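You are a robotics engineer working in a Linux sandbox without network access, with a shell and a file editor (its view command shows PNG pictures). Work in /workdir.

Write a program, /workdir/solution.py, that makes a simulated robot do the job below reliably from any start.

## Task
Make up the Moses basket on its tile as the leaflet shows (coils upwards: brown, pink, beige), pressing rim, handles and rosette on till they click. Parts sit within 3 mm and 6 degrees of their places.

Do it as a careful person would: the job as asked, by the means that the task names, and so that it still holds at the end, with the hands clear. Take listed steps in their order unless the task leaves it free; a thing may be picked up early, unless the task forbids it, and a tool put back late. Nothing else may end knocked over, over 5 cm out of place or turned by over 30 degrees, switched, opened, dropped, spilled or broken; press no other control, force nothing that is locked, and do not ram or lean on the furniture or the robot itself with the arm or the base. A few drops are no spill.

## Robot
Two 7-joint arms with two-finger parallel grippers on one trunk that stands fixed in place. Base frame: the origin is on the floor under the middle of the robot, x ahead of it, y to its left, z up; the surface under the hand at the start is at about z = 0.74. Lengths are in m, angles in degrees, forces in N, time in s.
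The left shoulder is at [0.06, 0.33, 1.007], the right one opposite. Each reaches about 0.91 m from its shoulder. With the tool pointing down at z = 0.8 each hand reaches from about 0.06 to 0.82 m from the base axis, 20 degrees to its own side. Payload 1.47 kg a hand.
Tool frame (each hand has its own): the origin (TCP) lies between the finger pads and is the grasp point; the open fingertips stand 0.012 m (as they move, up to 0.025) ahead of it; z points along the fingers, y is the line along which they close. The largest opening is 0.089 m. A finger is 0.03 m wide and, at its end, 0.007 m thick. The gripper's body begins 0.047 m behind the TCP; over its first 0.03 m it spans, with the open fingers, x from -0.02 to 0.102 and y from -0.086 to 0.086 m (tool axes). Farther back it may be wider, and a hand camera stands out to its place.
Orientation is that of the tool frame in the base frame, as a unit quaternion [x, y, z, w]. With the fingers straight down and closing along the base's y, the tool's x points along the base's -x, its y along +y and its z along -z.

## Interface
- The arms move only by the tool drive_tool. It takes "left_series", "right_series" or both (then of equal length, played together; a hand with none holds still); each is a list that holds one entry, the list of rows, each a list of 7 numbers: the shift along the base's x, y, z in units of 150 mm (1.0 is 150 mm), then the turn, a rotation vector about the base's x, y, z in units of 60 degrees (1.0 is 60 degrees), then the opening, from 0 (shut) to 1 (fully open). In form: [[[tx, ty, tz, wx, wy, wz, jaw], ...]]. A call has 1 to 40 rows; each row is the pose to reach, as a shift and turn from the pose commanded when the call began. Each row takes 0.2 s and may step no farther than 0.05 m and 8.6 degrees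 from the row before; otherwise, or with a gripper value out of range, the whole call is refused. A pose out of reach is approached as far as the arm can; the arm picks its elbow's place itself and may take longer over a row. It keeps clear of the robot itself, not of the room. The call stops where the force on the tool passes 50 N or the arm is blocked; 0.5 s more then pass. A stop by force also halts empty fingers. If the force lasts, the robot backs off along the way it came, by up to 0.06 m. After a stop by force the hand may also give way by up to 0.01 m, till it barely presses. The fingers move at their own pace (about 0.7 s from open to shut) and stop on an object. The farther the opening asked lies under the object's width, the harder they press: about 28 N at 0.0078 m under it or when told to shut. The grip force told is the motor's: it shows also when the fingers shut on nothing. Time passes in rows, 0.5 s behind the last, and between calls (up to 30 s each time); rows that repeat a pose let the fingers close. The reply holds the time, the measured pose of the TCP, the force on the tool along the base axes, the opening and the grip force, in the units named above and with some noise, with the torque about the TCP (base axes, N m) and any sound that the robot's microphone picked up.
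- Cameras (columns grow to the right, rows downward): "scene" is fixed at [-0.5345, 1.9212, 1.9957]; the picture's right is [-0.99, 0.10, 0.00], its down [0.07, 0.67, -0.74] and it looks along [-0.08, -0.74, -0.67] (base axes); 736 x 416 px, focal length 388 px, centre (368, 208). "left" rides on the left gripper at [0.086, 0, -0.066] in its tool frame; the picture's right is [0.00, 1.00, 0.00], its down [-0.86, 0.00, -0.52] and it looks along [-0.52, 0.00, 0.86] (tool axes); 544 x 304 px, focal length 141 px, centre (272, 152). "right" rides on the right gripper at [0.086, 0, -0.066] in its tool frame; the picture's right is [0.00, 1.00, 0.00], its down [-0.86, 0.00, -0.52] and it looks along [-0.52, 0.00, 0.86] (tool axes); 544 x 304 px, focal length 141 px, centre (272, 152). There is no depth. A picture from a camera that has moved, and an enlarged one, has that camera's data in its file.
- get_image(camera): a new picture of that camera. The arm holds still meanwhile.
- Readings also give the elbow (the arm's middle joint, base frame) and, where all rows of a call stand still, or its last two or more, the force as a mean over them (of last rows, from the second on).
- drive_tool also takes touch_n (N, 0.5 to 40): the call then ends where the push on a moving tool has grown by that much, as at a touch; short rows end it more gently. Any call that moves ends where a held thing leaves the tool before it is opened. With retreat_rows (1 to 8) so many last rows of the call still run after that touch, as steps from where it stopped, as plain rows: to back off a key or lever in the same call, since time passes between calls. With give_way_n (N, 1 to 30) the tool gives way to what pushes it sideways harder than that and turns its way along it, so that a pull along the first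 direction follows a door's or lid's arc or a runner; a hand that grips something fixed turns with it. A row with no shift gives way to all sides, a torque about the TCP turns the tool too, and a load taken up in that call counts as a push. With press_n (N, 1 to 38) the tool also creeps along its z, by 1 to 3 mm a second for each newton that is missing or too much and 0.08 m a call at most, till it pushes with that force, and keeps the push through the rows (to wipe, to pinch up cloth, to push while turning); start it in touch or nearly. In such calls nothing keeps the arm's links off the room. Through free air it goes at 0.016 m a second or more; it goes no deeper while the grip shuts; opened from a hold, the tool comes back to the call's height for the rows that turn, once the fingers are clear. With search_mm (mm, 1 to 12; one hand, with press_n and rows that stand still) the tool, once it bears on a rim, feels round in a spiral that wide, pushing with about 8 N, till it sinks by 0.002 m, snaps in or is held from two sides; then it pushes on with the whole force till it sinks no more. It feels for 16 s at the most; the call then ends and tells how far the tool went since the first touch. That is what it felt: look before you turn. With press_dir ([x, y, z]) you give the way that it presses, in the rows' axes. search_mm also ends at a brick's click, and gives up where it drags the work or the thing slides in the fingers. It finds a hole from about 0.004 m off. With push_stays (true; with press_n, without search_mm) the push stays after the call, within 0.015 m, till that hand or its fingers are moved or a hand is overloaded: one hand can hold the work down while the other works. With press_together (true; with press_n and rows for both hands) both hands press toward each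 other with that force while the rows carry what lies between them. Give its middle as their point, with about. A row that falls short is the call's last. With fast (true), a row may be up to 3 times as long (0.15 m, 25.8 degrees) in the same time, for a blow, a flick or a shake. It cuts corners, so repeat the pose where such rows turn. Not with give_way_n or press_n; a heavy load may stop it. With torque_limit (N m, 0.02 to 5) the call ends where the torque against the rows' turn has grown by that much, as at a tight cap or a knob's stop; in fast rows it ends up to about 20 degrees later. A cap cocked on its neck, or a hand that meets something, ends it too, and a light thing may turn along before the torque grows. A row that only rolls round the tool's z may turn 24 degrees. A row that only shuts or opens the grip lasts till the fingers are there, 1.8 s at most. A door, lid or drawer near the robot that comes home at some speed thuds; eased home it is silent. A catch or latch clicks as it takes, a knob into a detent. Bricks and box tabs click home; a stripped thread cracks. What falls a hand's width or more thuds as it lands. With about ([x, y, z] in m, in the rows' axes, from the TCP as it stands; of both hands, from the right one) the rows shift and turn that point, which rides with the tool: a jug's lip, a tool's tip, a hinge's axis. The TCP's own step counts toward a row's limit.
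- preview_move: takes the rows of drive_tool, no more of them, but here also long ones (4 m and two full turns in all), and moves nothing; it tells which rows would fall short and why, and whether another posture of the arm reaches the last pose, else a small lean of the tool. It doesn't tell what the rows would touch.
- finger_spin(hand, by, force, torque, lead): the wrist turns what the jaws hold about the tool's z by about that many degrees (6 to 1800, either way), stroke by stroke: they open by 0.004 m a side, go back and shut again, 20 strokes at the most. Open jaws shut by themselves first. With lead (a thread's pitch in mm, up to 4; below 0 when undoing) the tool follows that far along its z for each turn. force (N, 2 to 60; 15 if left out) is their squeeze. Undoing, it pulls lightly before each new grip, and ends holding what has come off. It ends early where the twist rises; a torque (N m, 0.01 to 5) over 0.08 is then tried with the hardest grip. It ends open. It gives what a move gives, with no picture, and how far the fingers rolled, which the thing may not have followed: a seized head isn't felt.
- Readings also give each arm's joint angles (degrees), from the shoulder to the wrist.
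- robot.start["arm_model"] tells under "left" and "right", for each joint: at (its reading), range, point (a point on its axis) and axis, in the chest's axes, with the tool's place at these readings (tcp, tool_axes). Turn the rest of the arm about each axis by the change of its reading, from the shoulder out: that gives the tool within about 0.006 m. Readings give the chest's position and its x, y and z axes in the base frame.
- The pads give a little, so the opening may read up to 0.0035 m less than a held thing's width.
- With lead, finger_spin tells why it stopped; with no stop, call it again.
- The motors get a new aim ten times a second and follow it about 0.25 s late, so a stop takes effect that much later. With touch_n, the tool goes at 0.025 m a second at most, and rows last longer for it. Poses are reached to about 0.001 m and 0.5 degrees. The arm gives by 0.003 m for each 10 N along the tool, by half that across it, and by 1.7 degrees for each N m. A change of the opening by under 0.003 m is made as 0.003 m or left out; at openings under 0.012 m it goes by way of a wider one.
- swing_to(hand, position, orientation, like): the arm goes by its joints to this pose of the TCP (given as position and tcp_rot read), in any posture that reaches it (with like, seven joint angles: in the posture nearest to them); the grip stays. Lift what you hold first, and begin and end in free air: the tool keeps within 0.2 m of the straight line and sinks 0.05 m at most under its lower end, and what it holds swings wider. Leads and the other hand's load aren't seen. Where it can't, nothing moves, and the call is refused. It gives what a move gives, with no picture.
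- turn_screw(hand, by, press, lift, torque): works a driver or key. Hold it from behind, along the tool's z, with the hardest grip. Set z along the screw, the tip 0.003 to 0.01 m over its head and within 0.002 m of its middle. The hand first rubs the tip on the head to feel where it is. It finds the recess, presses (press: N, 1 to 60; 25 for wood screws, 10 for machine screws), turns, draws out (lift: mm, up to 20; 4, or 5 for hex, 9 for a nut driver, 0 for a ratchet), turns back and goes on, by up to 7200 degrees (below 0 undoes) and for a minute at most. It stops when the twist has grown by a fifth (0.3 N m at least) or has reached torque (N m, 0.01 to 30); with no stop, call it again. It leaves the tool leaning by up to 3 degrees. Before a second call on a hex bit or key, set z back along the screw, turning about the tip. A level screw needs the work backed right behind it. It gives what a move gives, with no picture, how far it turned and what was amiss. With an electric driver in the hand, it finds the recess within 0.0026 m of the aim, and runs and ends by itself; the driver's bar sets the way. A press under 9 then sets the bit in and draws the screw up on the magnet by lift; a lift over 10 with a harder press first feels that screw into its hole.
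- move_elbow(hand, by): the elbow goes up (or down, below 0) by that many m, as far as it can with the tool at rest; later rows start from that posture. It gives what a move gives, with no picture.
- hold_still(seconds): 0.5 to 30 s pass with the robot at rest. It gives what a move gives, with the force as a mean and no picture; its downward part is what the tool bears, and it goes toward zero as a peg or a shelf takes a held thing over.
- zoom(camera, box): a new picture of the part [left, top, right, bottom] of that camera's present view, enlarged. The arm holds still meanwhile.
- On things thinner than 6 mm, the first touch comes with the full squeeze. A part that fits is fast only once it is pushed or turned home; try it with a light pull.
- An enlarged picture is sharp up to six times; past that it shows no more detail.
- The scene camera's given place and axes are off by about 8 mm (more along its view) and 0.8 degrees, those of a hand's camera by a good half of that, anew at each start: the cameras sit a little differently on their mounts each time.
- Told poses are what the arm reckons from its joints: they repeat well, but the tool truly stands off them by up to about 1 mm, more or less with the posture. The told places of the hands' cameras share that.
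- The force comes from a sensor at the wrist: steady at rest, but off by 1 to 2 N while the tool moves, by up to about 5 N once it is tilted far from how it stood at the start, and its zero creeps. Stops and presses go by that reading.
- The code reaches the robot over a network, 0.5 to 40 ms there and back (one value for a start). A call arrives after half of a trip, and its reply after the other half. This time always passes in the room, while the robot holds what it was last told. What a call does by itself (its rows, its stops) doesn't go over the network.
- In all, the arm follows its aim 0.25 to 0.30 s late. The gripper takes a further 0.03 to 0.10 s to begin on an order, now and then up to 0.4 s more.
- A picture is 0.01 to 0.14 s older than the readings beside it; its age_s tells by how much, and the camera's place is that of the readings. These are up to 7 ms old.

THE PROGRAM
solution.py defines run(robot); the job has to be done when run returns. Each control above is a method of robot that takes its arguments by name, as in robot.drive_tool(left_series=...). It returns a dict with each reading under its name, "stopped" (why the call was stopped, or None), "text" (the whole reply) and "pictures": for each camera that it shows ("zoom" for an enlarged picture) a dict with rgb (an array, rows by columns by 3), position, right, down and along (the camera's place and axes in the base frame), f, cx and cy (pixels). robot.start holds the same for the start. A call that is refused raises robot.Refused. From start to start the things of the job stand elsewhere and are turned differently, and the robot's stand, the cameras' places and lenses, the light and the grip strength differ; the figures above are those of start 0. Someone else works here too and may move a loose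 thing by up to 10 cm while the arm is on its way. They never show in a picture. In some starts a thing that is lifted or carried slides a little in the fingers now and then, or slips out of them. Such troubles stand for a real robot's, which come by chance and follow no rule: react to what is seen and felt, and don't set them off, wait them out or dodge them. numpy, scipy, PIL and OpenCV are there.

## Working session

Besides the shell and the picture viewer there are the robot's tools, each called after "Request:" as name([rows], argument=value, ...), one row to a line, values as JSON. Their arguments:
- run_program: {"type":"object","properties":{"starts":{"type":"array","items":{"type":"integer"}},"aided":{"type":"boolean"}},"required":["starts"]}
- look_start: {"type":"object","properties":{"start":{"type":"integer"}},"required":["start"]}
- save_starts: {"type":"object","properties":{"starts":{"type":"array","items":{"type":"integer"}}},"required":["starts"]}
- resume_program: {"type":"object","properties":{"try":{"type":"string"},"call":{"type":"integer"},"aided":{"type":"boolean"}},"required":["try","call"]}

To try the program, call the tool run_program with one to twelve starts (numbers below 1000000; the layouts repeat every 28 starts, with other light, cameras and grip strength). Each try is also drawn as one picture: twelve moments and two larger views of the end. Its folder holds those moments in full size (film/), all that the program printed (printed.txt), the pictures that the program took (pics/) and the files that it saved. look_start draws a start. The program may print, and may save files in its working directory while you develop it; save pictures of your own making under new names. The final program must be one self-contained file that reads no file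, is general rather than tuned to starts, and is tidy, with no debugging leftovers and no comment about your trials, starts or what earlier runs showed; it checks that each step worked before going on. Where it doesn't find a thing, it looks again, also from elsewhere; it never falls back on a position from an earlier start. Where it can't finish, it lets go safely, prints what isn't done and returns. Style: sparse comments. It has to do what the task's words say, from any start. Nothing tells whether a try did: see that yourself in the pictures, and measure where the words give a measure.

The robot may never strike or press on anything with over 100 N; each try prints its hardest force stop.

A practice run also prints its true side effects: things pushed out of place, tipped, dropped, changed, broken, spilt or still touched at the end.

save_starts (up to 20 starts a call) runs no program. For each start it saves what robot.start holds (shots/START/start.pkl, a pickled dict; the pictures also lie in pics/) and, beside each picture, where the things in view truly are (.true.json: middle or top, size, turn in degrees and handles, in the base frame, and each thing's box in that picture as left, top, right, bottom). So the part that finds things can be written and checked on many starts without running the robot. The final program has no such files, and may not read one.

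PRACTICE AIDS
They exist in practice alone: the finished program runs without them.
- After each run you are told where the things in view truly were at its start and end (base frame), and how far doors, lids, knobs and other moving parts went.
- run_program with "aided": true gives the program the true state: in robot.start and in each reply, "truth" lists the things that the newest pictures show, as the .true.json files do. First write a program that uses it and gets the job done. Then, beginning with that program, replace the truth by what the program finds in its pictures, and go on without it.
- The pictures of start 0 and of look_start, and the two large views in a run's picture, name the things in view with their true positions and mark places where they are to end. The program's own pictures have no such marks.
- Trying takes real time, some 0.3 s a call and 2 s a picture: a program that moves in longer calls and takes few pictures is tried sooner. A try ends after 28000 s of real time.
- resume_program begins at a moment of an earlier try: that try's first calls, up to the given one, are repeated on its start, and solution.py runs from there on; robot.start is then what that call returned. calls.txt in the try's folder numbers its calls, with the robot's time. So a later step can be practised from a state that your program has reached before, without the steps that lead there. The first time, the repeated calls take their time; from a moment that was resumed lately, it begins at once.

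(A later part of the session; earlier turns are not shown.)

```bash
cd /workdir && ls && wc -l src/*.py
```

```text
e1.py
fix0.pkl
fixes.pkl
lg.sh
lib0.py
lint.py
lq.sh
mk.sh
mkr.py
pics
runs
shots
solution.py
src
src_v1
src_v2
src_v3
ss.sh
st.sh
start0
sub.py
t.py
t_cal.py
t_det.py
t_fol.py
t_guess.py
t_h2.py
t_h3.py
t_h4.py
t_hunt.py
t_kin.py
t_mount.py
t_plan.py
t_push.py
t_ref.py
t_rel.py
t_white.py
t_why.py
tr.sh
truth.py
x_cal.py
x_dims.py
x_e1.py
x_ed.py
x_fits.py
x_hand.py
x_lib.py
x_pics.py
x_run.py
x_sheet.py
x_trace.py
    81 src/a_head.py
    28 src/b2_gripper.py
    62 src/b_kin.py
   122 src/c_shapes.py
   194 src/d_vision.py
   399 src/e_parts.py
   145 src/f_hand.py
    92 src/g_grips.py
   217 src/h_plan.py
   770 src/i_job.py
  2110 total
```

```bash
cd /workdir && cat src/i_job.py | sed -n 1,480p
```

```text
# ---------------------------------------------------------------- getting about and looking

HOLDING = 0.7
SIDES = [(270, 12, 0.2, -6), (180, -15, 0.22, -12), (90, 12, 0.2, -6), (180, 15, 0.2, -4), (20, 5, 0.2, -6)]
CLOSE_SIDES = [(270, 0, 0.15, 0), (180, -25, 0.16, -6), (90, 0, 0.15, 0), (180, 10, 0.15, 0)]
ABOVE = [(180, -31, 0.17, 0)]
TILE_SIDES = [(270, 0, 0.17, 0), (270, -10, 0.15, -20), (180, -25, 0.16, -6),
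              (180, 0, 0.17, 0), (90, -15, 0.28, -16), (90, 0, 0.17, 0)]


def lose(part, why):
    part.lost, part.placed = True, False
    return Trouble(f'the {part.name} {why}')


class Looker(Scene):
    def __init__(self, robot):
        super().__init__([Hand(robot, 'right'), Hand(robot, 'left')])
        self.rounds = 0

    def go(self, hand, target):
        for _ in range(2):
            path = self.route(hand, target)
            if path:
                done = hand.drive(path)
            else:
                hand.line(at_height(hand.aim, max(hand.aim[2, 3], 0.95)))
                done = hand.swing(at_height(target, max(target[2, 3], 0.95))) and hand.line(target)
            self.check_hold(hand)
            if done:
                return
        raise Trouble(f'the {hand.side} arm did not get where it should')

    def park(self, hand):
        if gap(hand.aim, hand.home)[0] > 0.01:
            hand.line(at_height(hand.aim, max(hand.aim[2, 3], 0.97)))
            if not hand.swing(hand.home):
                self.go(hand, hand.home)

    def use(self, hand):
        for other in self.hands:
            if other is not hand:
                self.park(other)

    def check_hold(self, hand):
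        if hand.load and hand.squeeze < HOLDING / 2:
            (part, held), hand.load = hand.load, None
            part.pose = hand.pose @ held
            raise lose(part, 'slipped out')

    def overview(self):
        """Pictures of the whole bench, each time from other places."""
        aside = 0.03 * np.array([np.sin(2.4 * self.rounds), np.sin(1.3 * self.rounds)])
        self.rounds += 1
        pictures, rows = [], [0.38, 0.56, 0.73]
        for hand, columns in zip(self.hands[::-1], ((0.31,), (-0.41, -0.06))):
            self.use(hand)
            hand.line(at_height(hand.aim, max(hand.aim[2, 3], 0.97)))
            hand.asked = WIDEST
            hand.line(hand.aim)
            for y in columns:
                for x in rows:
                    point = np.r_[np.add((x, y), aside), 0.75]
                    if hand.swing(camera_view(point, 180, -15, 0.33, -16)):
                        hand.rest()
                        pictures.append((hand, hand.look(point, 0.31)))
                rows.reverse()
        return pictures

    def around(self, point, span, sides, hand=None):
        """Pictures of a point from several sides, each given as for camera_view."""
        hand = hand or min(self.hands, key=lambda h: np.linalg.norm(point - h.chain.shoulder))
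        self.use(hand)
        hand.line(at_height(hand.aim, max(hand.aim[2, 3], 0.87)))
        hand.asked, pictures, things = WIDEST, [], self.things()
        for yaw, pitch, distance, aside in sides:
            views = (camera_view(point, yaw + more, pitch + lean, distance, aside)
                     for lean in (0, 15, -15, -30, -45) for more in (0, 30, -30, 60, -60))
            view = next((T for T in views if self.fits(T, WIDEST, WIDEST, things, 0.015, 0.015) and hand.reaches(T)), None)
            if view is not None:
                self.go(hand, view)
                pictures.append(hand.look(point, span))
        return pictures

    def find_tile(self, pictures, board):
        """Of the white patches on the board, the one that has the tile's edges."""
        slab_, found = Part('tile', TILE, 'white', (0, 0, 0)), [(0.15, None)]
        for picture in pictures:
            for score, pose in spot(slab_, picture, Bench(board), 1):
                quality = fit(TILE, pose, [picture], (5, 5, 5, 0.01, 0.01, 5), (8, 5, 3, 2), only=('marble',))[1]
                found.append((score * quality, slab_.nearest(pose, board)))
        return max(found, key=lambda r: r[0])[1]

    def begin(self):
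        """Finds the bench and the parts, and how the cameras sit on their mounts."""
        for _ in range(3):
            views = self.overview()
            pictures = [picture for _, picture in views]
            board = find_board(pictures, 0.75)
            tile = None if board is None else self.find_tile(pictures, board)
            if tile is not None:
                self.bench = Bench(board, tile)
                if all(self.true_up(hand) for hand in self.hands):
                    break
        else:
            raise Trouble('the tile was not found')
        for hand, picture in views:
            picture.camera = shift(*hand.bias) @ picture.told @ hand.fix
        board = find_board(pictures, self.bench.tile[2, 3] + TILE.low[2])
        board = self.bench.board if board is None else board
        board = fit(BOARD, board, pictures, (5, 5, 0.01, 0.01, 0.01, 1), (8, 5, 3, 2), only=('green',))[0]
        self.bench = Bench(board, self.bench.tile)
        self.survey(pictures)

    def true_up(self, hand):
        """Calibrates a hand's camera on the tile, and feels how high the tile is."""
        first = hand is self.hands[0]
        pictures = self.around(self.bench.tile[:3, 3], 0.19, TILE_SIDES, hand)
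        if len(pictures) < 3:
            return False
        hand.fix, tile, quality = calibrate(pictures, self.bench.tile, (5 if first else 0.5) * MM)
        places = [tile @ shift(x, -0.03) @ down(180) for x in (0, -0.03, -0.055)]
        place = next((T for T in places if hand.reaches(lifted(T, 0.024), lifted(T, 0.08))), None)
        if quality > 0.6 and place is not None:
            hand.fix, tile, quality = calibrate(pictures, at_height(tile, self.feel(hand, place)), 0.1 * MM)
        if first:
            self.bench.tile = tile
        elif quality > 0.6:
            more = np.clip(self.bench.tile[:3, 3] - tile[:3, 3], -3 * MM, 3 * MM)
            hand.bias, hand.aim = hand.bias + more, shift(*more) @ hand.aim
            hand.rest()
        return quality > 0.6

    def feel(self, hand, place):
        """The height of a surface, by a touch with the fingertips."""
        hand.asked = 0.02
        above = lifted(place, fingertip(hand.asked) + 0.006)
        self.go(hand, lifted(above, 0.05))
        hand.line(above)
        if hand.line(lifted(above, -0.012), 0.5 * MM, touch_n=3, settle=0):
            raise Trouble('the tile was not felt')
        hand.rest()
        z = hand.pose[2, 3] - fingertip(hand.opening)
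        hand.line(lifted(above, 0.06))
        return z

    def survey(self, pictures=None, but=None):
        """Finds the parts that are still loose."""
        pictures = pictures or [picture for _, picture in self.overview()]
        known = [part for part in self.parts if part.placed or part is but]
        loose = [part for part in self.parts if part not in known]
        taken = [footprint(part.shape, part.pose) for part in known]
        for part, pose in zip(loose, sort_out(loose, pictures, self.bench, taken)):
            part.pose, part.lost = pose, pose is None

    def trace(self, part, pose, pictures, slack, reaches):
        """Fits a loose part's outline. A white one off the board shows faintly, and what shows counts double."""
        others = self.bodies(part)
        found = [fit(part.shape, pose, pictures, slack, reaches, others)]
        if part.colour == 'white' and (self.bench.height(apply(pose, part.shape.points)) != self.bench.board[2, 3]).any():
            pose, quality = fit(part.shape, pose, [tinted(p, part, self.bench) for p in pictures], slack, reaches, others)
            found.append((pose, min(2 * quality, 0.6 + 0.2 * quality)))
        return max(found, key=lambda r: r[1])

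    def refine(self, part, pose, pictures):
        """Fits a loose part's outline, lying flat if that suits; gives the quality and the pose."""
        reaches = (4, 2.5, 1.5, 1, 0.8)
        best, quality = self.trace(part, pose, pictures, (3, 3, 1.5, 4, 4, 8), reaches)
        flat = self.bench.settle(part, best)
        if flat is not None:
            flat, other = self.trace(part, flat, pictures, (3, 3, 0.1, 0.2, 0.2, 8), reaches[1:])
            if other > quality - 0.12:
                best, quality = part.nearest(flat, best), max(quality, other)
        if part.shape is RIM:
            best = rim_way(best, pictures)
        return quality, best

    def spots(self, part, picture):
        """Where a picture shows something like a part lying flat, apart from the other parts."""
        others = [footprint(*body) for body in self.bodies(part)]
        return [pose for score, pose in spot(part, picture, self.bench, 4)
                if score > 0.35 and not any(overlap(footprint(part.shape, pose), area) for area in others)]

    def sight(self, hand, part):
        """Looks for a part about where it was last seen."""
        span = 2 * part.shape.radius + 0.06

        def tries():
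            picture = hand.look(part.middle(), span)
            yield picture, [part.pose] + self.spots(part, picture)[:2]
            for pose in self.spots(part, hand.look(part.middle(), 0.3)):
                yield hand.look(part.middle(pose), span), [pose]

        for picture, poses in tries():
            quality, pose = max((self.refine(part, T, [picture]) for T in poses), key=lambda r: r[0])
            if quality > 0.6:
                part.pose = part.nearest(pose, part.pose)
                return picture
        raise lose(part, 'is not where it was')

    def locate(self, part, pictures, near):
        """The pose that several pictures give a part that may have fallen anyhow near a point, or None."""
        poses = guesses(part, pictures, self.bench, self.bodies(part), near)
        poses += [pose for picture in pictures[:3] for pose in self.spots(part, picture)[:2]]
        found = [(None, 0.55)]
        if np.linalg.norm(near - self.bench.tile[:3, 3]) < 0.12:
            pose, quality = self.on_seat(part, pictures)
            found.append((pose, quality + (0.2 if part.name == 'pillow' else 0.1)))
            poses += [self.seat(part) @ shift(z=0.012) @ turn('y', lean) for lean in (20, -20)]
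        for pose in poses:
            pose, quality = self.trace(part, pose, pictures, (4, 4, 4, 10, 10, 10), (4, 2.5, 1.5, 1))
            found.append((pose, quality - 0.04 * max(self.bench.sunk(part, pose) / MM - 2, 0)
                          - 0.04 * (35 < part.askew(pose) < 145)))
        pose = max(found, key=lambda r: r[1])[0]
        return rim_way(pose, pictures) if part.shape is RIM and pose is not None else pose

    def hunt(self, part, near):
        """Looks for a part from several sides round a point, and for a small one again from close by."""
        near = np.r_[near[:2], min(near[2], self.bench.tile[2, 3] + 0.015)]
        pictures = self.around(near, 0.26, SIDES)
        if len(pictures) < 2:
            return False
        if np.linalg.norm(near - self.bench.tile[:3, 3]) < 0.06:
            self.check_tile(pictures)
        pose = self.locate(part, pictures, near)
        if pose is not None and part.shape.radius < 0.02:
            pictures = self.around(part.middle(pose), 0.09, CLOSE_SIDES)
            pose = self.locate(part, pictures, part.middle(pose)) if len(pictures) > 1 else pose
        if pose is None:
            return False
        part.pose, part.lost = part.nearest(pose, self.seat(part)), False
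        part.placed = self.seated(part, pose)
        part.clicked &= part.placed
        if part.placed and not part.bedding:
            part.pose = self.seat(part)
        return True

    def on_seat(self, part, pictures):
        """Pose and quality of a part's outline, if it is taken to lie level at the height of its seat."""
        return fit(part.shape, self.seat(part), pictures, (2, 2, 0.02, 0.05, 0.05, 3), others=self.bodies(part))

    def seated(self, part, pose):
        """Whether a pose is that of the part's seat; bedding need only lie flat near it."""
        off = self.off_seat(part, pose)
        distance, angle = gap(off, np.eye(4))
        if part.bedding:
            return distance < 9 * MM and angle < 30 and tilt_of(off) < 6 and off[2, 3] < 3 * MM
        return distance < 3 * MM and angle < 6

    def find(self, part):
        """Looks for a lost part where it was, then all over the bench, then at the basket."""
        if part.pose is not None and self.hunt(part, part.middle()):
            return
        self.survey()
        if not (part.pose is not None and self.hunt(part, part.middle())
                or self.hunt(part, self.bench.tile[:3, 3])):
            raise lose(part, 'was not found')

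    def carry_along(self, motion):
        self.bench.tile = motion @ self.bench.tile
        for part in self.parts:
            if part.placed:
                part.pose = motion @ part.pose

    def follow(self, hand):
        """Measures anew, with this hand's camera, what the next part goes on; tells whether it is there."""
        built = self.built()
        others = [(hand.load[0].shape, hand.pose @ hand.load[1])] if hand.load else []
        if len(built) >= 5:
            (shape, pose), others = joined(built[:5]), others + built[5:]
        else:
            (shape, pose), others = built[-1] if built else (TILE, self.bench.tile), others + built[:-1]
        picture = hand.look(apply(pose, shape.middle), 0.14 if built else 0.22)
        seen, quality = fit(shape, pose, [picture], (2, 2, 0.01, 0.01, 0.01, 2), others=others,
                            only=None if built else ('marble',))
        if quality > 0.45:
            self.carry_along(seen @ inv(pose))
        return quality > 0.45

    def check_tile(self, pictures):
        """Measures the tile anew, with the basket on it; tells whether it is there."""
        tile, quality = fit(TILE, self.bench.tile, pictures, (5, 5, 0.01, 0.01, 0.01, 5), (8, 4, 2, 1, 0.8),
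                            self.built(), ('marble',))
        if quality > 0.6 and gap(tile, self.bench.tile)[0] + 0.001 * gap(tile, self.bench.tile)[1] > 2 * MM:
            self.carry_along(tile @ inv(self.bench.tile))
        return quality > 0.6

    def find_basket(self):
        """Looks for the tile where it was, else all over the bench, and sees whether the lining is still on it."""
        close = self.around(self.bench.tile[:3, 3], 0.2, SIDES[:3])
        if not self.check_tile(close):
            tile = self.find_tile([picture for _, picture in self.overview()], self.bench.board)
            if tile is not None:
                self.carry_along(at_height(tile, self.bench.tile[2, 3]) @ inv(self.bench.tile))
            close = self.around(self.bench.tile[:3, 3], 0.2, SIDES[:3])
            if not self.check_tile(close):
                raise Trouble('the tile was not found')
        if len(self.built()) == 1 and self.on_seat(self.parts[0], close)[1] < 0.4:
            lose(self.parts[0], 'has come off')


# ---------------------------------------------------------------- the job

SEARCH = [[(0, 0, 0), (1, 0, 0), (-1, 0, 0), (0, 0.9, 0), (0, -0.9, 0)],
          [(0, 0, 0), (0.8, 0.7, 0), (-0.8, -0.7, 0), (0.8, -0.7, 0), (-0.8, 0.7, 0), (1.8, 0, 0), (-1.8, 0, 0)],
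          [(0, 0, 1.5), (0, 0, -1.5), (1, 0, 1.5), (-1, 0, -1.5), (1, 0, -1.5), (-1, 0, 1.5)],
          [(1.7, 0.9, 0), (-1.7, -0.9, 0), (1.7, -0.9, 0), (-1.7, 0.9, 0), (0, 1.7, 0), (0, -1.7, 0),
           (2.7, 0, 0), (-2.7, 0, 0)]]
COAXING = [(0, 0), (3, 0), (6, 0), (3, 2), (3, -2), (9, 0), (-3, 0)]


class Job(Looker):
    def __init__(self, robot):
        super().__init__(robot)
        self.shaken, self.sure = False, False
        self.retaken, self.touched = [], []

    # ---- taking a part

    def approach(self, part):
        """Brings a hand over a part; gives the hand, the grip, whether it leads to the seat, and a picture."""
        for again in range(4):
            way = self.plan(part)
            if way is None:
                self.push(part)
                raise lose(part, 'lay where it could not be gripped')
            hand, part.pose, grip, ready = way
            planned = part.pose @ grip.tool
            self.use(hand)
            hand.asked = WIDEST
            self.go(hand, self.view_above(hand, planned))
            picture = self.sight(hand, part)
            tool = part.pose @ grip.tool
            distance, angle = gap(tool, planned)
            if (distance < 0.0015 and angle < 2) or (
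                    (ready or again) and distance < 0.03 and angle < 25
                    and self.can_grip(hand, tool, grip, self.things(part), 1.5 * MM, -0.5 * MM)):
                return hand, grip, ready, picture
        raise lose(part, 'keeps moving')

    def take(self, part):
        """Grips and lifts a part; gives the hand and whether the part can be fitted in that grip."""
        hand, grip, ready, picture = self.approach(part)
        view, tool, hand.asked = hand.aim, part.pose @ grip.tool, grip.wide
        back = fingertip(grip.width) - apply(inv(grip.tool), part.shape.points)[:, 2].min() + 0.012
        back = min(back, 0.05)
        hand.line(tool @ shift(z=-back), 0.03)
        pictures = [picture, hand.look(part.middle(), 2 * part.shape.radius + 0.02)]
        quality, pose = self.refine(part, part.pose, pictures[1:])
        if quality < 0.45 or gap(pose, part.pose)[0] > 0.006 or gap(pose, part.pose)[1] > 20:
            hand.line(view)
            raise lose(part, 'has moved')
        part.pose = part.nearest(self.refine(part, pose, pictures)[1], part.pose)
        tool = part.pose @ grip.tool
        hand.line(tool @ shift(z=0.006 - back), settle=0)
        try:
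            self.reach_down(hand, part, grip)
            self.close(hand, part, grip)
        except Trouble:
            self.failed.append(tool)
            hand.line(hand.aim @ shift(z=-back), 0.01)
            self.survey(but=part)
            raise
        self.gauge(hand, (2, 0.5, 0.2, 1.5, 2, 3))
        hand.first_hold = hand.load[1]
        self.lift(hand)
        return hand, ready

    def lift(self, hand):
        """Lifts what has just been gripped; if it sticks, it is let go again."""
        part, start = hand.load[0], hand.aim
        if not hand.line(lifted(start, 0.015), 0.005, touch_n=5, settle=0) and hand.squeeze > HOLDING / 2:
            self.note('STUCK', hand.force)
            hand.line(start, 0.003)
            self.let_go(hand)
            hand.line(lifted(start, 0.05), 0.01)
            raise lose(part, 'is stuck')
        hand.line(lifted(start, 0.03), 0.01)
        self.check_hold(hand)

    def reach_down(self, hand, part, grip):
        """Brings the open fingers round a part. Near the bench they feel for it, which gives the part's height."""
        tool = part.pose @ grip.tool
        room, left = self.clearance(tool, grip.wide), self.clearance(tool, grip.width)
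        if left > 0.005:
            hand.line(tool, 0.003, touch_n=5)
            error = hand.pose[2, 3] - tool[2, 3]
        else:
            hand.line(lifted(tool, 0.003 - room), 0.003, touch_n=4, settle=0)
            hand.line(lifted(tool, -0.003 - room), 0.6 * MM, touch_n=2)
            error = hand.pose[2, 3] - tool[2, 3] + room
        self.note('reach', round(error / MM, 1), 'left', round(left / MM, 1))
        if error > 0.0025 or np.linalg.norm((hand.pose - tool)[:2, 3]) > 0.004:
            raise Trouble(f'the fingers met something by the {part.name}')
        if left <= 0.005:
            error = max(error, -0.0015)
            part.pose = lifted(part.pose, error)
            hand.line(lifted(tool, error - min(left, 1.2 * MM if part.shape is HANDLE else 0)), 0.002)

    def close(self, hand, part, grip):
        """Shuts the fingers lightly, since the lining and the rim give."""
        firm = 0.004 if part.shape in (HOOD, ROSETTE) else 0.002
        for under in (-0.0015, firm, firm + 0.0035):
            hand.jaws(grip.width - under)
            if hand.squeeze > HOLDING and under > 0:
                break
        if hand.squeeze < HOLDING or hand.opening > grip.width + 0.005 or hand.opening < MM:
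            hand.jaws(grip.wide)
            raise Trouble(f'the fingers did not shut on the {part.name}')
        held = inv(hand.pose) @ part.pose
        held[1, 3] = inv(grip.tool)[1, 3]
        hand.load, hand.grip, hand.first_hold = (part, held), grip, held

    def gauge(self, hand, slack=(0.7, 0.5, 1.0, 0.7, 4, 1.5)):
        """Measures how the held part sits in the fingers, where it may have slid."""
        self.check_hold(hand)
        part, held = hand.load
        shape, others = part.shape, self.bodies()
        if shape in (LINING, RIM) and hand.grip.width > 0.04:
            shape = shape.squashed(min(1.0, hand.opening / hand.grip.width))
        picture = hand.look(part.middle(hand.pose @ held), 2 * shape.radius + 0.025)
        tool, pads = picture.tool, picture.tool @ shift(z=fingertip(hand.opening) - 0.004)
        pose, quality = fit(shape, tool @ held, [picture], slack, others=others, axes=pads)
        slid, better = fit(shape, pose, [picture], (3, 0.5, 4, 1.5, 10, 4), (7, 4, 2.5, 1.5, 1, 0.8), others, axes=pads)
        if better > max(quality + 0.1, 0.65):
            pose, quality = slid, better
        if shape in (HOOD, HANDLE):
            beads, good = fit(shape, pose, [picture], (slack[0], 0.5, 0.01, 0.01, 0.01, 1), (1, 0.8), others, ('wood',), pads)
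            pose = beads if good > 0.6 else pose
        if quality > 0.3:
            hand.load = part, inv(tool) @ pose

    def let_go(self, hand, spare=0.008):
        part, held = hand.load
        part.pose, hand.load, self.failed = hand.pose @ held, None, []
        hand.jaws(hand.opening + spare)

    def lay_down(self, hand):
        """Lays the held part where it can be taken better."""
        self.use(hand)
        self.gauge(hand)
        (part, held), things = hand.load, self.things()
        pose = self.better_place(hand, part, held, hand.grip, things)
        if pose is None:
            pose = self.better_place(hand, part, held, hand.grip, things, anywhere=True)
        if pose is None:
            return self.put_back(hand)
        tool = pose @ inv(held)
        self.go(hand, lifted(tool, 0.014))
        hand.line(lifted(tool, -0.001), 0.001, touch_n=2)
        self.check_hold(hand)
        self.let_go(hand)
        part.pose = pose
        hand.line(hand.aim @ shift(z=-0.015), 0.005, settle=0)
        hand.line(lifted(hand.aim, 0.045), 0.02)

    def put_back(self, hand):
        """Sets the held part down on a free spot, as nearly the right way up as the wrist allows."""
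        (part, held), things = hand.load, self.things()
        tools = sorted((down(yaw, righting(part, held)[1]) for yaw in range(0, 360, 30)), key=lambda T: gap(T, hand.aim)[1])

        def places():
            for xy, T in itertools.product(self.free_spots(part, hand.pose[:2, 3], things)[:100], tools + [hand.aim]):
                T = shift(*xy - part.middle(T @ held)[:2]) @ T
                T = lifted(T, max(self.bench.sunk(part, T @ held), MM - self.clearance(T, hand.opening)))
                if hand.reaches(T, lifted(T, 0.06)) and self.fits(T, hand.opening, hand.opening + 0.008, things):
                    yield T

        tool = next(places(), None)
        if tool is not None:
            self.go(hand, lifted(tool, 0.014))
        hand.line(at_height(hand.aim, self.bench.table), 0.002, touch_n=2)
        self.let_go(hand)
        hand.line(hand.aim @ shift(z=-0.015), 0.005, settle=0)
        hand.line(lifted(hand.aim, 0.045), 0.02)
        part.lost = True

    # ---- moving a part with shut fingers

    def fingers_down(self, hand, tool, depth=0.0, force=2.0):
```

```bash
cd /workdir && cat src/i_job.py | sed -n 480,770p
```

```text
    def fingers_down(self, hand, tool, depth=0.0, force=2.0):
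        """Brings the shut fingers down to a pose and on by some depth; tells whether they met nothing."""
        self.use(hand)
        hand.asked = 0.0
        self.go(hand, lifted(tool, 0.03))
        return hand.line(hand.creep(lifted(tool, 0.005), 0.006) @ lifted(tool, -depth), MM, touch_n=force)

    def push(self, part):
        """Pushes a part to where it has more room."""
        self.failed, way = [], self.plan_push(part)
        if way:
            hand, tool, motion = way
            self.fingers_down(hand, tool)
            if hand.pose[2, 3] < tool[2, 3] + 2.5 * MM:
                hand.line(motion @ lifted(hand.aim, 0.5 * MM), 0.003, touch_n=6)
                part.pose = motion @ part.pose
            hand.line(lifted(hand.aim, 0.05), 0.01)

    def wedged(self, part):
        """Whether a ring or the mattress has stuck on its way down the lining."""
        off, lowest = self.off_seat(part), apply(part.pose, part.shape.points)[:, 2].min() - self.bench.tile[2, 3]
        return (part in self.parts[1:6] and np.linalg.norm(off[:2, 3]) < 0.005 and gap(off, np.eye(4))[1] < 40
                and off[2, 3] > 0 and lowest < (LINING_TOP - 1.5) * MM)

    def tamp(self, part):
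        """Pushes down the high end of a part that has stuck."""
        seat, top, off = self.seat(part), part.shape.high[2], self.off_seat(part)
        places = [(0.02, 0), (0.02, 180)] if part.bedding else [(0.06, 0), (0.06, 180), (0.038, 90), (0.038, -90)]
        rise, out, yaw = max((apply(off @ turn('z', yaw), (out, 0, 0))[2], out, yaw) for out, yaw in places)
        point = apply(seat @ turn('z', yaw), (out, 0, top + rise))
        starts = [fingers_at(point, yaw_of(seat) + yaw + about) for about in (180, 0)]
        way = self.stroke(starts, shift(z=-rise), self.things(part), 0.3 * MM)
        if way:
            self.fingers_down(*way, rise, 6.0)
            way[0].line(lifted(way[1], 0.04), 0.01)
            self.inspect(way[0], part)

    def coax(self, part):
        """Draws the quilt or the pillow onto its seat with the fingertips pressed lightly on it."""
        seat, middle = self.seat(part), part.middle()
        motion = level(*part.middle(seat)[:2], 0, 1.4 * wrap(yaw_of(seat) - yaw_of(part.pose), 180)) @ shift(*-middle[:2])
        points = apply(part.pose, [(x * MM, y * MM, part.shape.high[2]) for x, y in COAXING])
        starts = [fingers_at(point, yaw_of(seat) + about) for point in points for about in (180, 0)]
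        way = self.stroke(starts, motion, self.things(part), 0.0)
        if way:
            hand, tool = way
            if not self.fingers_down(hand, tool, 0.003):
                hand.line(lifted(hand.aim, -MM), settle=0)
                hand.drive(between(hand.aim, motion @ hand.aim, 0.002))
            hand.line(lifted(hand.aim, 0.004), 0.002, settle=0)
            hand.line(lifted(hand.aim, 0.045), 0.01)
            self.inspect(hand, part)

    # ---- passing a handle from hand to hand

    def meeting(self, giver, taker):
        """Where one hand can hold out a handle, and the handle's pose there."""
        part, held = giver.load
        grip, things = fitting_grips(part)[0], self.things()
        for rise, x, y, yaw in itertools.product((0.06, 0.09, 0.13), (0.40, 0.44, 0.36), (0, 0.08, -0.08),
                                                 (0, 20, -20)):
            give = shift(x, y, self.bench.table + rise) @ down(yaw - 90 * giver.outward, 35)
            for pose in part.alike(give @ held):
                take = pose @ grip.tool
                if (giver.reaches(give) and taker.reaches(take, take @ shift(z=-0.08))
                        and self.fits(give, 0.028, 0.04, things, 0.01, 0.01)
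                        and self.fits(take, 0.0, 0.02, things, 0.01, 0.01)):
                    return give, pose
        raise Trouble('there is no room to pass a handle over')

    def hand_over(self, giver):
        """Passes a handle, taken flat by its beads, to the other hand, which takes it by its arch."""
        taker = next(hand for hand in self.hands if hand is not giver)
        part = giver.load[0]
        grip = fitting_grips(part)[0]
        give, pose = self.meeting(giver, taker)
        self.go(giver, give)
        taker.asked = 0.06
        self.go(taker, lifted(pose @ grip.tool @ shift(z=-0.08), 0.1))
        taker.line(pose @ grip.tool @ shift(z=-0.04))
        try:
            giver.rest()
            self.gauge(giver)
            pose = part.nearest(giver.pose @ giver.load[1], pose)
            picture = taker.look(part.middle(pose), 0.05)
            seen, quality = fit(HANDLE, pose, [picture], (1, 1, 1, 1, 1, 1), only=('brown',))
            part.pose = seen if quality > 0.7 else pose
            taker.asked, tool = grip.wide, part.pose @ grip.tool
            taker.line(tool @ shift(z=-0.022))
            taker.line(tool, 0.002, touch_n=3)
            self.close(taker, part, grip)
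        except Trouble:
            taker.line(taker.aim @ shift(z=-0.04))
            self.park(taker)
            raise
        self.let_go(giver, 0.012)
        giver.line(giver.aim @ shift(z=-0.05), 0.02)
        self.park(giver)
        return taker

    # ---- fitting a part

    def fitting_pose(self, hand):
        """The tool's pose with the held part on its seat."""
        part, held = hand.load
        seat = self.seat(part)
        return min((T @ inv(held) for T in part.alike(seat)), key=lambda T: gap(T, seat @ down(180))[1])

    def fit_on(self, hand):
        part = hand.load[0]
        over = part.entry + (0.016 if part.bedding else 0.007)
        self.go(hand, lifted(self.fitting_pose(hand), over + 0.007))
        hand.snapped, slack = False, (0.7, 0.5, 1.0, 0.7, 4, 1.5)
        for misses in SEARCH:
            hand.line(lifted(self.fitting_pose(hand), over), 0.005)
            self.gauge(hand, slack)
            if not self.follow(hand) and not self.sure:
                self.shaken = True
                raise Trouble('the basket has moved')
            self.check_slide(hand)
            shorts = []
            for x, y, yaw in misses:
                seat = self.seat(part)
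                shorts.append(self.lower(hand, seat @ level(x * MM, y * MM, 0, yaw) @ inv(seat) @ self.fitting_pose(hand)))
                if shorts[-1] is None:
                    return self.release(hand)
            hand.load = part, shift(z=max(shorts[-3:]) - part.entry) @ hand.load[1]
            slack = (2, 0.5, 0.05, 0.7, 4, 1.5)
        raise Trouble(f'the {part.name} does not go on')

    def check_slide(self, hand):
        """A part that has slid in the fingers is taken anew, unless a touch can tell how far."""
        part, held = hand.load
        distance, angle = gap(held @ hand.grip.tool, np.eye(4))
        slid = part.bedding and gap(held, hand.first_hold)[0] > 1.5 * MM
        if (slid or angle > 15 or distance > 0.009) and self.retaken.count(part) < 2:
            self.retaken.append(part)
            raise Trouble(f'the {part.name} has slid in the fingers')

    def lower(self, hand, target):
        """Lowers the held part onto its seat. If it does not go on, lifts it off and gives how short it stopped."""
        part = hand.load[0]
        start, end = lifted(target, part.entry + 0.002), lifted(target, -0.002)
        if part.bedding:
            end = at_height(target, self.bench.tile[2, 3] + (PIN_TOP + 1.5) * MM + fingertip(hand.opening))
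            start = at_height(start, max(start[2, 3], end[2, 3] + MM))
        arrived = hand.line(hand.creep(start) @ end, MM, touch_n=2.0)
        self.check_hold(hand)
        if arrived and not part.bedding:
            self.gauge(hand, (0.5, 0.5, 4, 0.7, 4, 1.5))
        short = (hand.pose @ hand.load[1])[2, 3] - self.seat(part)[2, 3]
        self.note('short', round(short / MM, 1), 'of', round(part.entry / MM, 1), 'off',
                  (inv(self.seat(part)) @ hand.pose @ hand.load[1])[:2, 3] / MM)
        if short < part.entry - (0.004 if part.bedding else 0.0012 if part.coil else 0.0025) or (arrived and part.bedding):
            return None
        hand.line(at_height(hand.aim, max(start[2, 3], hand.pose[2, 3] + 0.001) + 0.002), 0.002)
        return short

    def release(self, hand):
        part = hand.load[0]
        if part.shape is HANDLE:
            hand.press()
        self.let_go(hand)
        part.clicked, self.sure = hand.snapped, False
        part.pose = self.seat(part)
        hand.line(lifted(hand.aim, 0.045), 0.008)
        self.inspect(hand, part)

    def press_home(self, part):
        """Presses on a part till it clicks: on the rim's four middle pins, on the rosette, or holding a handle."""
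        grip = {RIM: Grip(0, 13.2, 45), ROSETTE: Grip(0, 11.5, 0), HANDLE: fitting_grips(part)[0]}[part.shape]
        hand = min(self.fitters(part), key=lambda h: gap(h.aim, part.pose)[0])
        if gap(hand.aim, part.pose)[0] > 0.1:
            self.use(hand)
            self.go(hand, lifted(self.seat(part) @ grip.tool, 0.05))
            self.inspect(hand, part)
        tool = min((T @ grip.tool for T in part.alike(part.pose)), key=lambda T: gap(T, self.seat(part) @ grip.tool)[1])
        hand.asked, hand.snapped = grip.wide if part.shape is HANDLE else grip.width, False
        hand.line(lifted(tool, 0.025))
        if part.shape is HANDLE:
            hand.line(hand.creep(lifted(tool, 0.02), 0.004) @ tool, 0.002, touch_n=3)
            hand.jaws(0.0)
            hand.press()
            hand.jaws(grip.wide)
        elif not hand.line(hand.creep(lifted(tool, 0.005), 0.004) @ lifted(tool, -0.003), 0.0007, touch_n=3):
            hand.press()
        part.clicked = hand.snapped
        hand.line(lifted(hand.aim, 0.04), 0.008)
        self.inspect(hand, part)

    def inspect(self, hand, part):
        """Checks that a part lies on its seat."""
        hand.jaws(WIDEST)
        part.placed = False
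        if len(self.built()) >= 5:
            self.follow(hand)
        seat, span = self.seat(part), 2 * part.shape.radius + 0.025
        pictures = [hand.look(part.middle(seat), span)]
        if part.bedding:
            pictures += self.around(part.middle(seat), span, ABOVE, hand)
        pose, quality = self.on_seat(part, pictures)
        free, better = fit(part.shape, pose, pictures, (3, 3, 5, 8, 8, 4), (5, 3, 2, 1.2, 0.8), self.bodies(part))
        self.note('seated', part.name, self.off_seat(part, pose)[:3, 3] / MM, np.degrees(rotvec(self.off_seat(part, pose))), quality, better)
        enough = 0.35 if part.bedding else 0.5 if part.shape in (HOOD, HANDLE, ROSETTE) else 0.6
        good = quality > enough and self.seated(part, pose) and (better < quality + 0.2 or self.seated(part, free))
        part.pose, part.placed = pose if good and part.bedding else seat, True
        if not (good or part.clicked):
            raise lose(part, 'is not on its seat')

    def astray(self, part, share=0.55):
        """Whether the quilt or the pillow lies off its seat by over some share of what the leaflet allows."""
        if part not in self.parts[6:8] or not part.placed:
            return False
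        distance, angle = gap(self.off_seat(part), np.eye(4))
        return distance > share * 3 * MM or angle > share * 6

    def audit(self):
        """Looks whether all that stands on the rim is still there."""
        pictures = self.around(self.parts[4].middle(), 0.13, CLOSE_SIDES[:3])
        for part in self.parts[8:]:
            pose, quality = self.on_seat(part, pictures)
            self.note('audit', part.name, self.off_seat(part, pose)[:3, 3] / MM, quality)
            if quality < 0.4 or not self.seated(part, pose):
                lose(part, 'has come off')

    def note(self, *words):
        pass

    def empty_hands(self):
        for hand in self.hands:
            if hand.load:
                self.lay_down(hand)

    def step(self):
        """Does the next thing that the leaflet's first unfinished part needs."""
        self.empty_hands()
        if self.shaken:
            self.find_basket()
            self.shaken, self.sure = False, True
        part = self.unfinished()[0]
        if part.lost:
            self.find(part)
        if self.astray(part) and self.touched.count(part) < 3:
            self.touched.append(part)
            self.coax(part)
        elif part.placed:
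            if part.click and not part.clicked:
                self.press_home(part)
        elif self.wedged(part) and self.touched.count(part) < 4:
            self.touched.append(part)
            self.tamp(part)
        else:
            hand, ready = self.take(part)
            if ready:
                self.fit_on(self.hand_over(hand) if hand.grip is PASSING_GRIP else hand)

    def unfinished(self):
        return [part for part in self.parts if not part.placed or part.click and not part.clicked
                or self.astray(part) and self.touched.count(part) < 3]

    def work(self):
        tries, why = {part: 0 for part in self.parts}, 'it would not go'
        while self.unfinished():
            part = self.unfinished()[0]
            tries[part] += 1
            if tries[part] > 14:
                raise Trouble(why)
            try:
                self.step()
                if not self.unfinished():
                    self.audit()
            except Trouble as trouble:
                why = trouble
                self.note('TROUBLE', trouble)


def run(robot):
    job = Job(robot)
    try:
        job.begin()
        job.work()
        for part in job.parts:
            if job.astray(part, 1.0):
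                print(f'Not done: the {part.name} lies off its place')
    except Trouble as trouble:
        print('Not done:', ', '.join(part.name for part in job.unfinished()), '-', trouble)
    for step in [job.empty_hands] + [lambda hand=hand: job.park(hand) for hand in job.hands]:
        try:
            step()
        except Trouble as trouble:
            print('While clearing away,', trouble)
```

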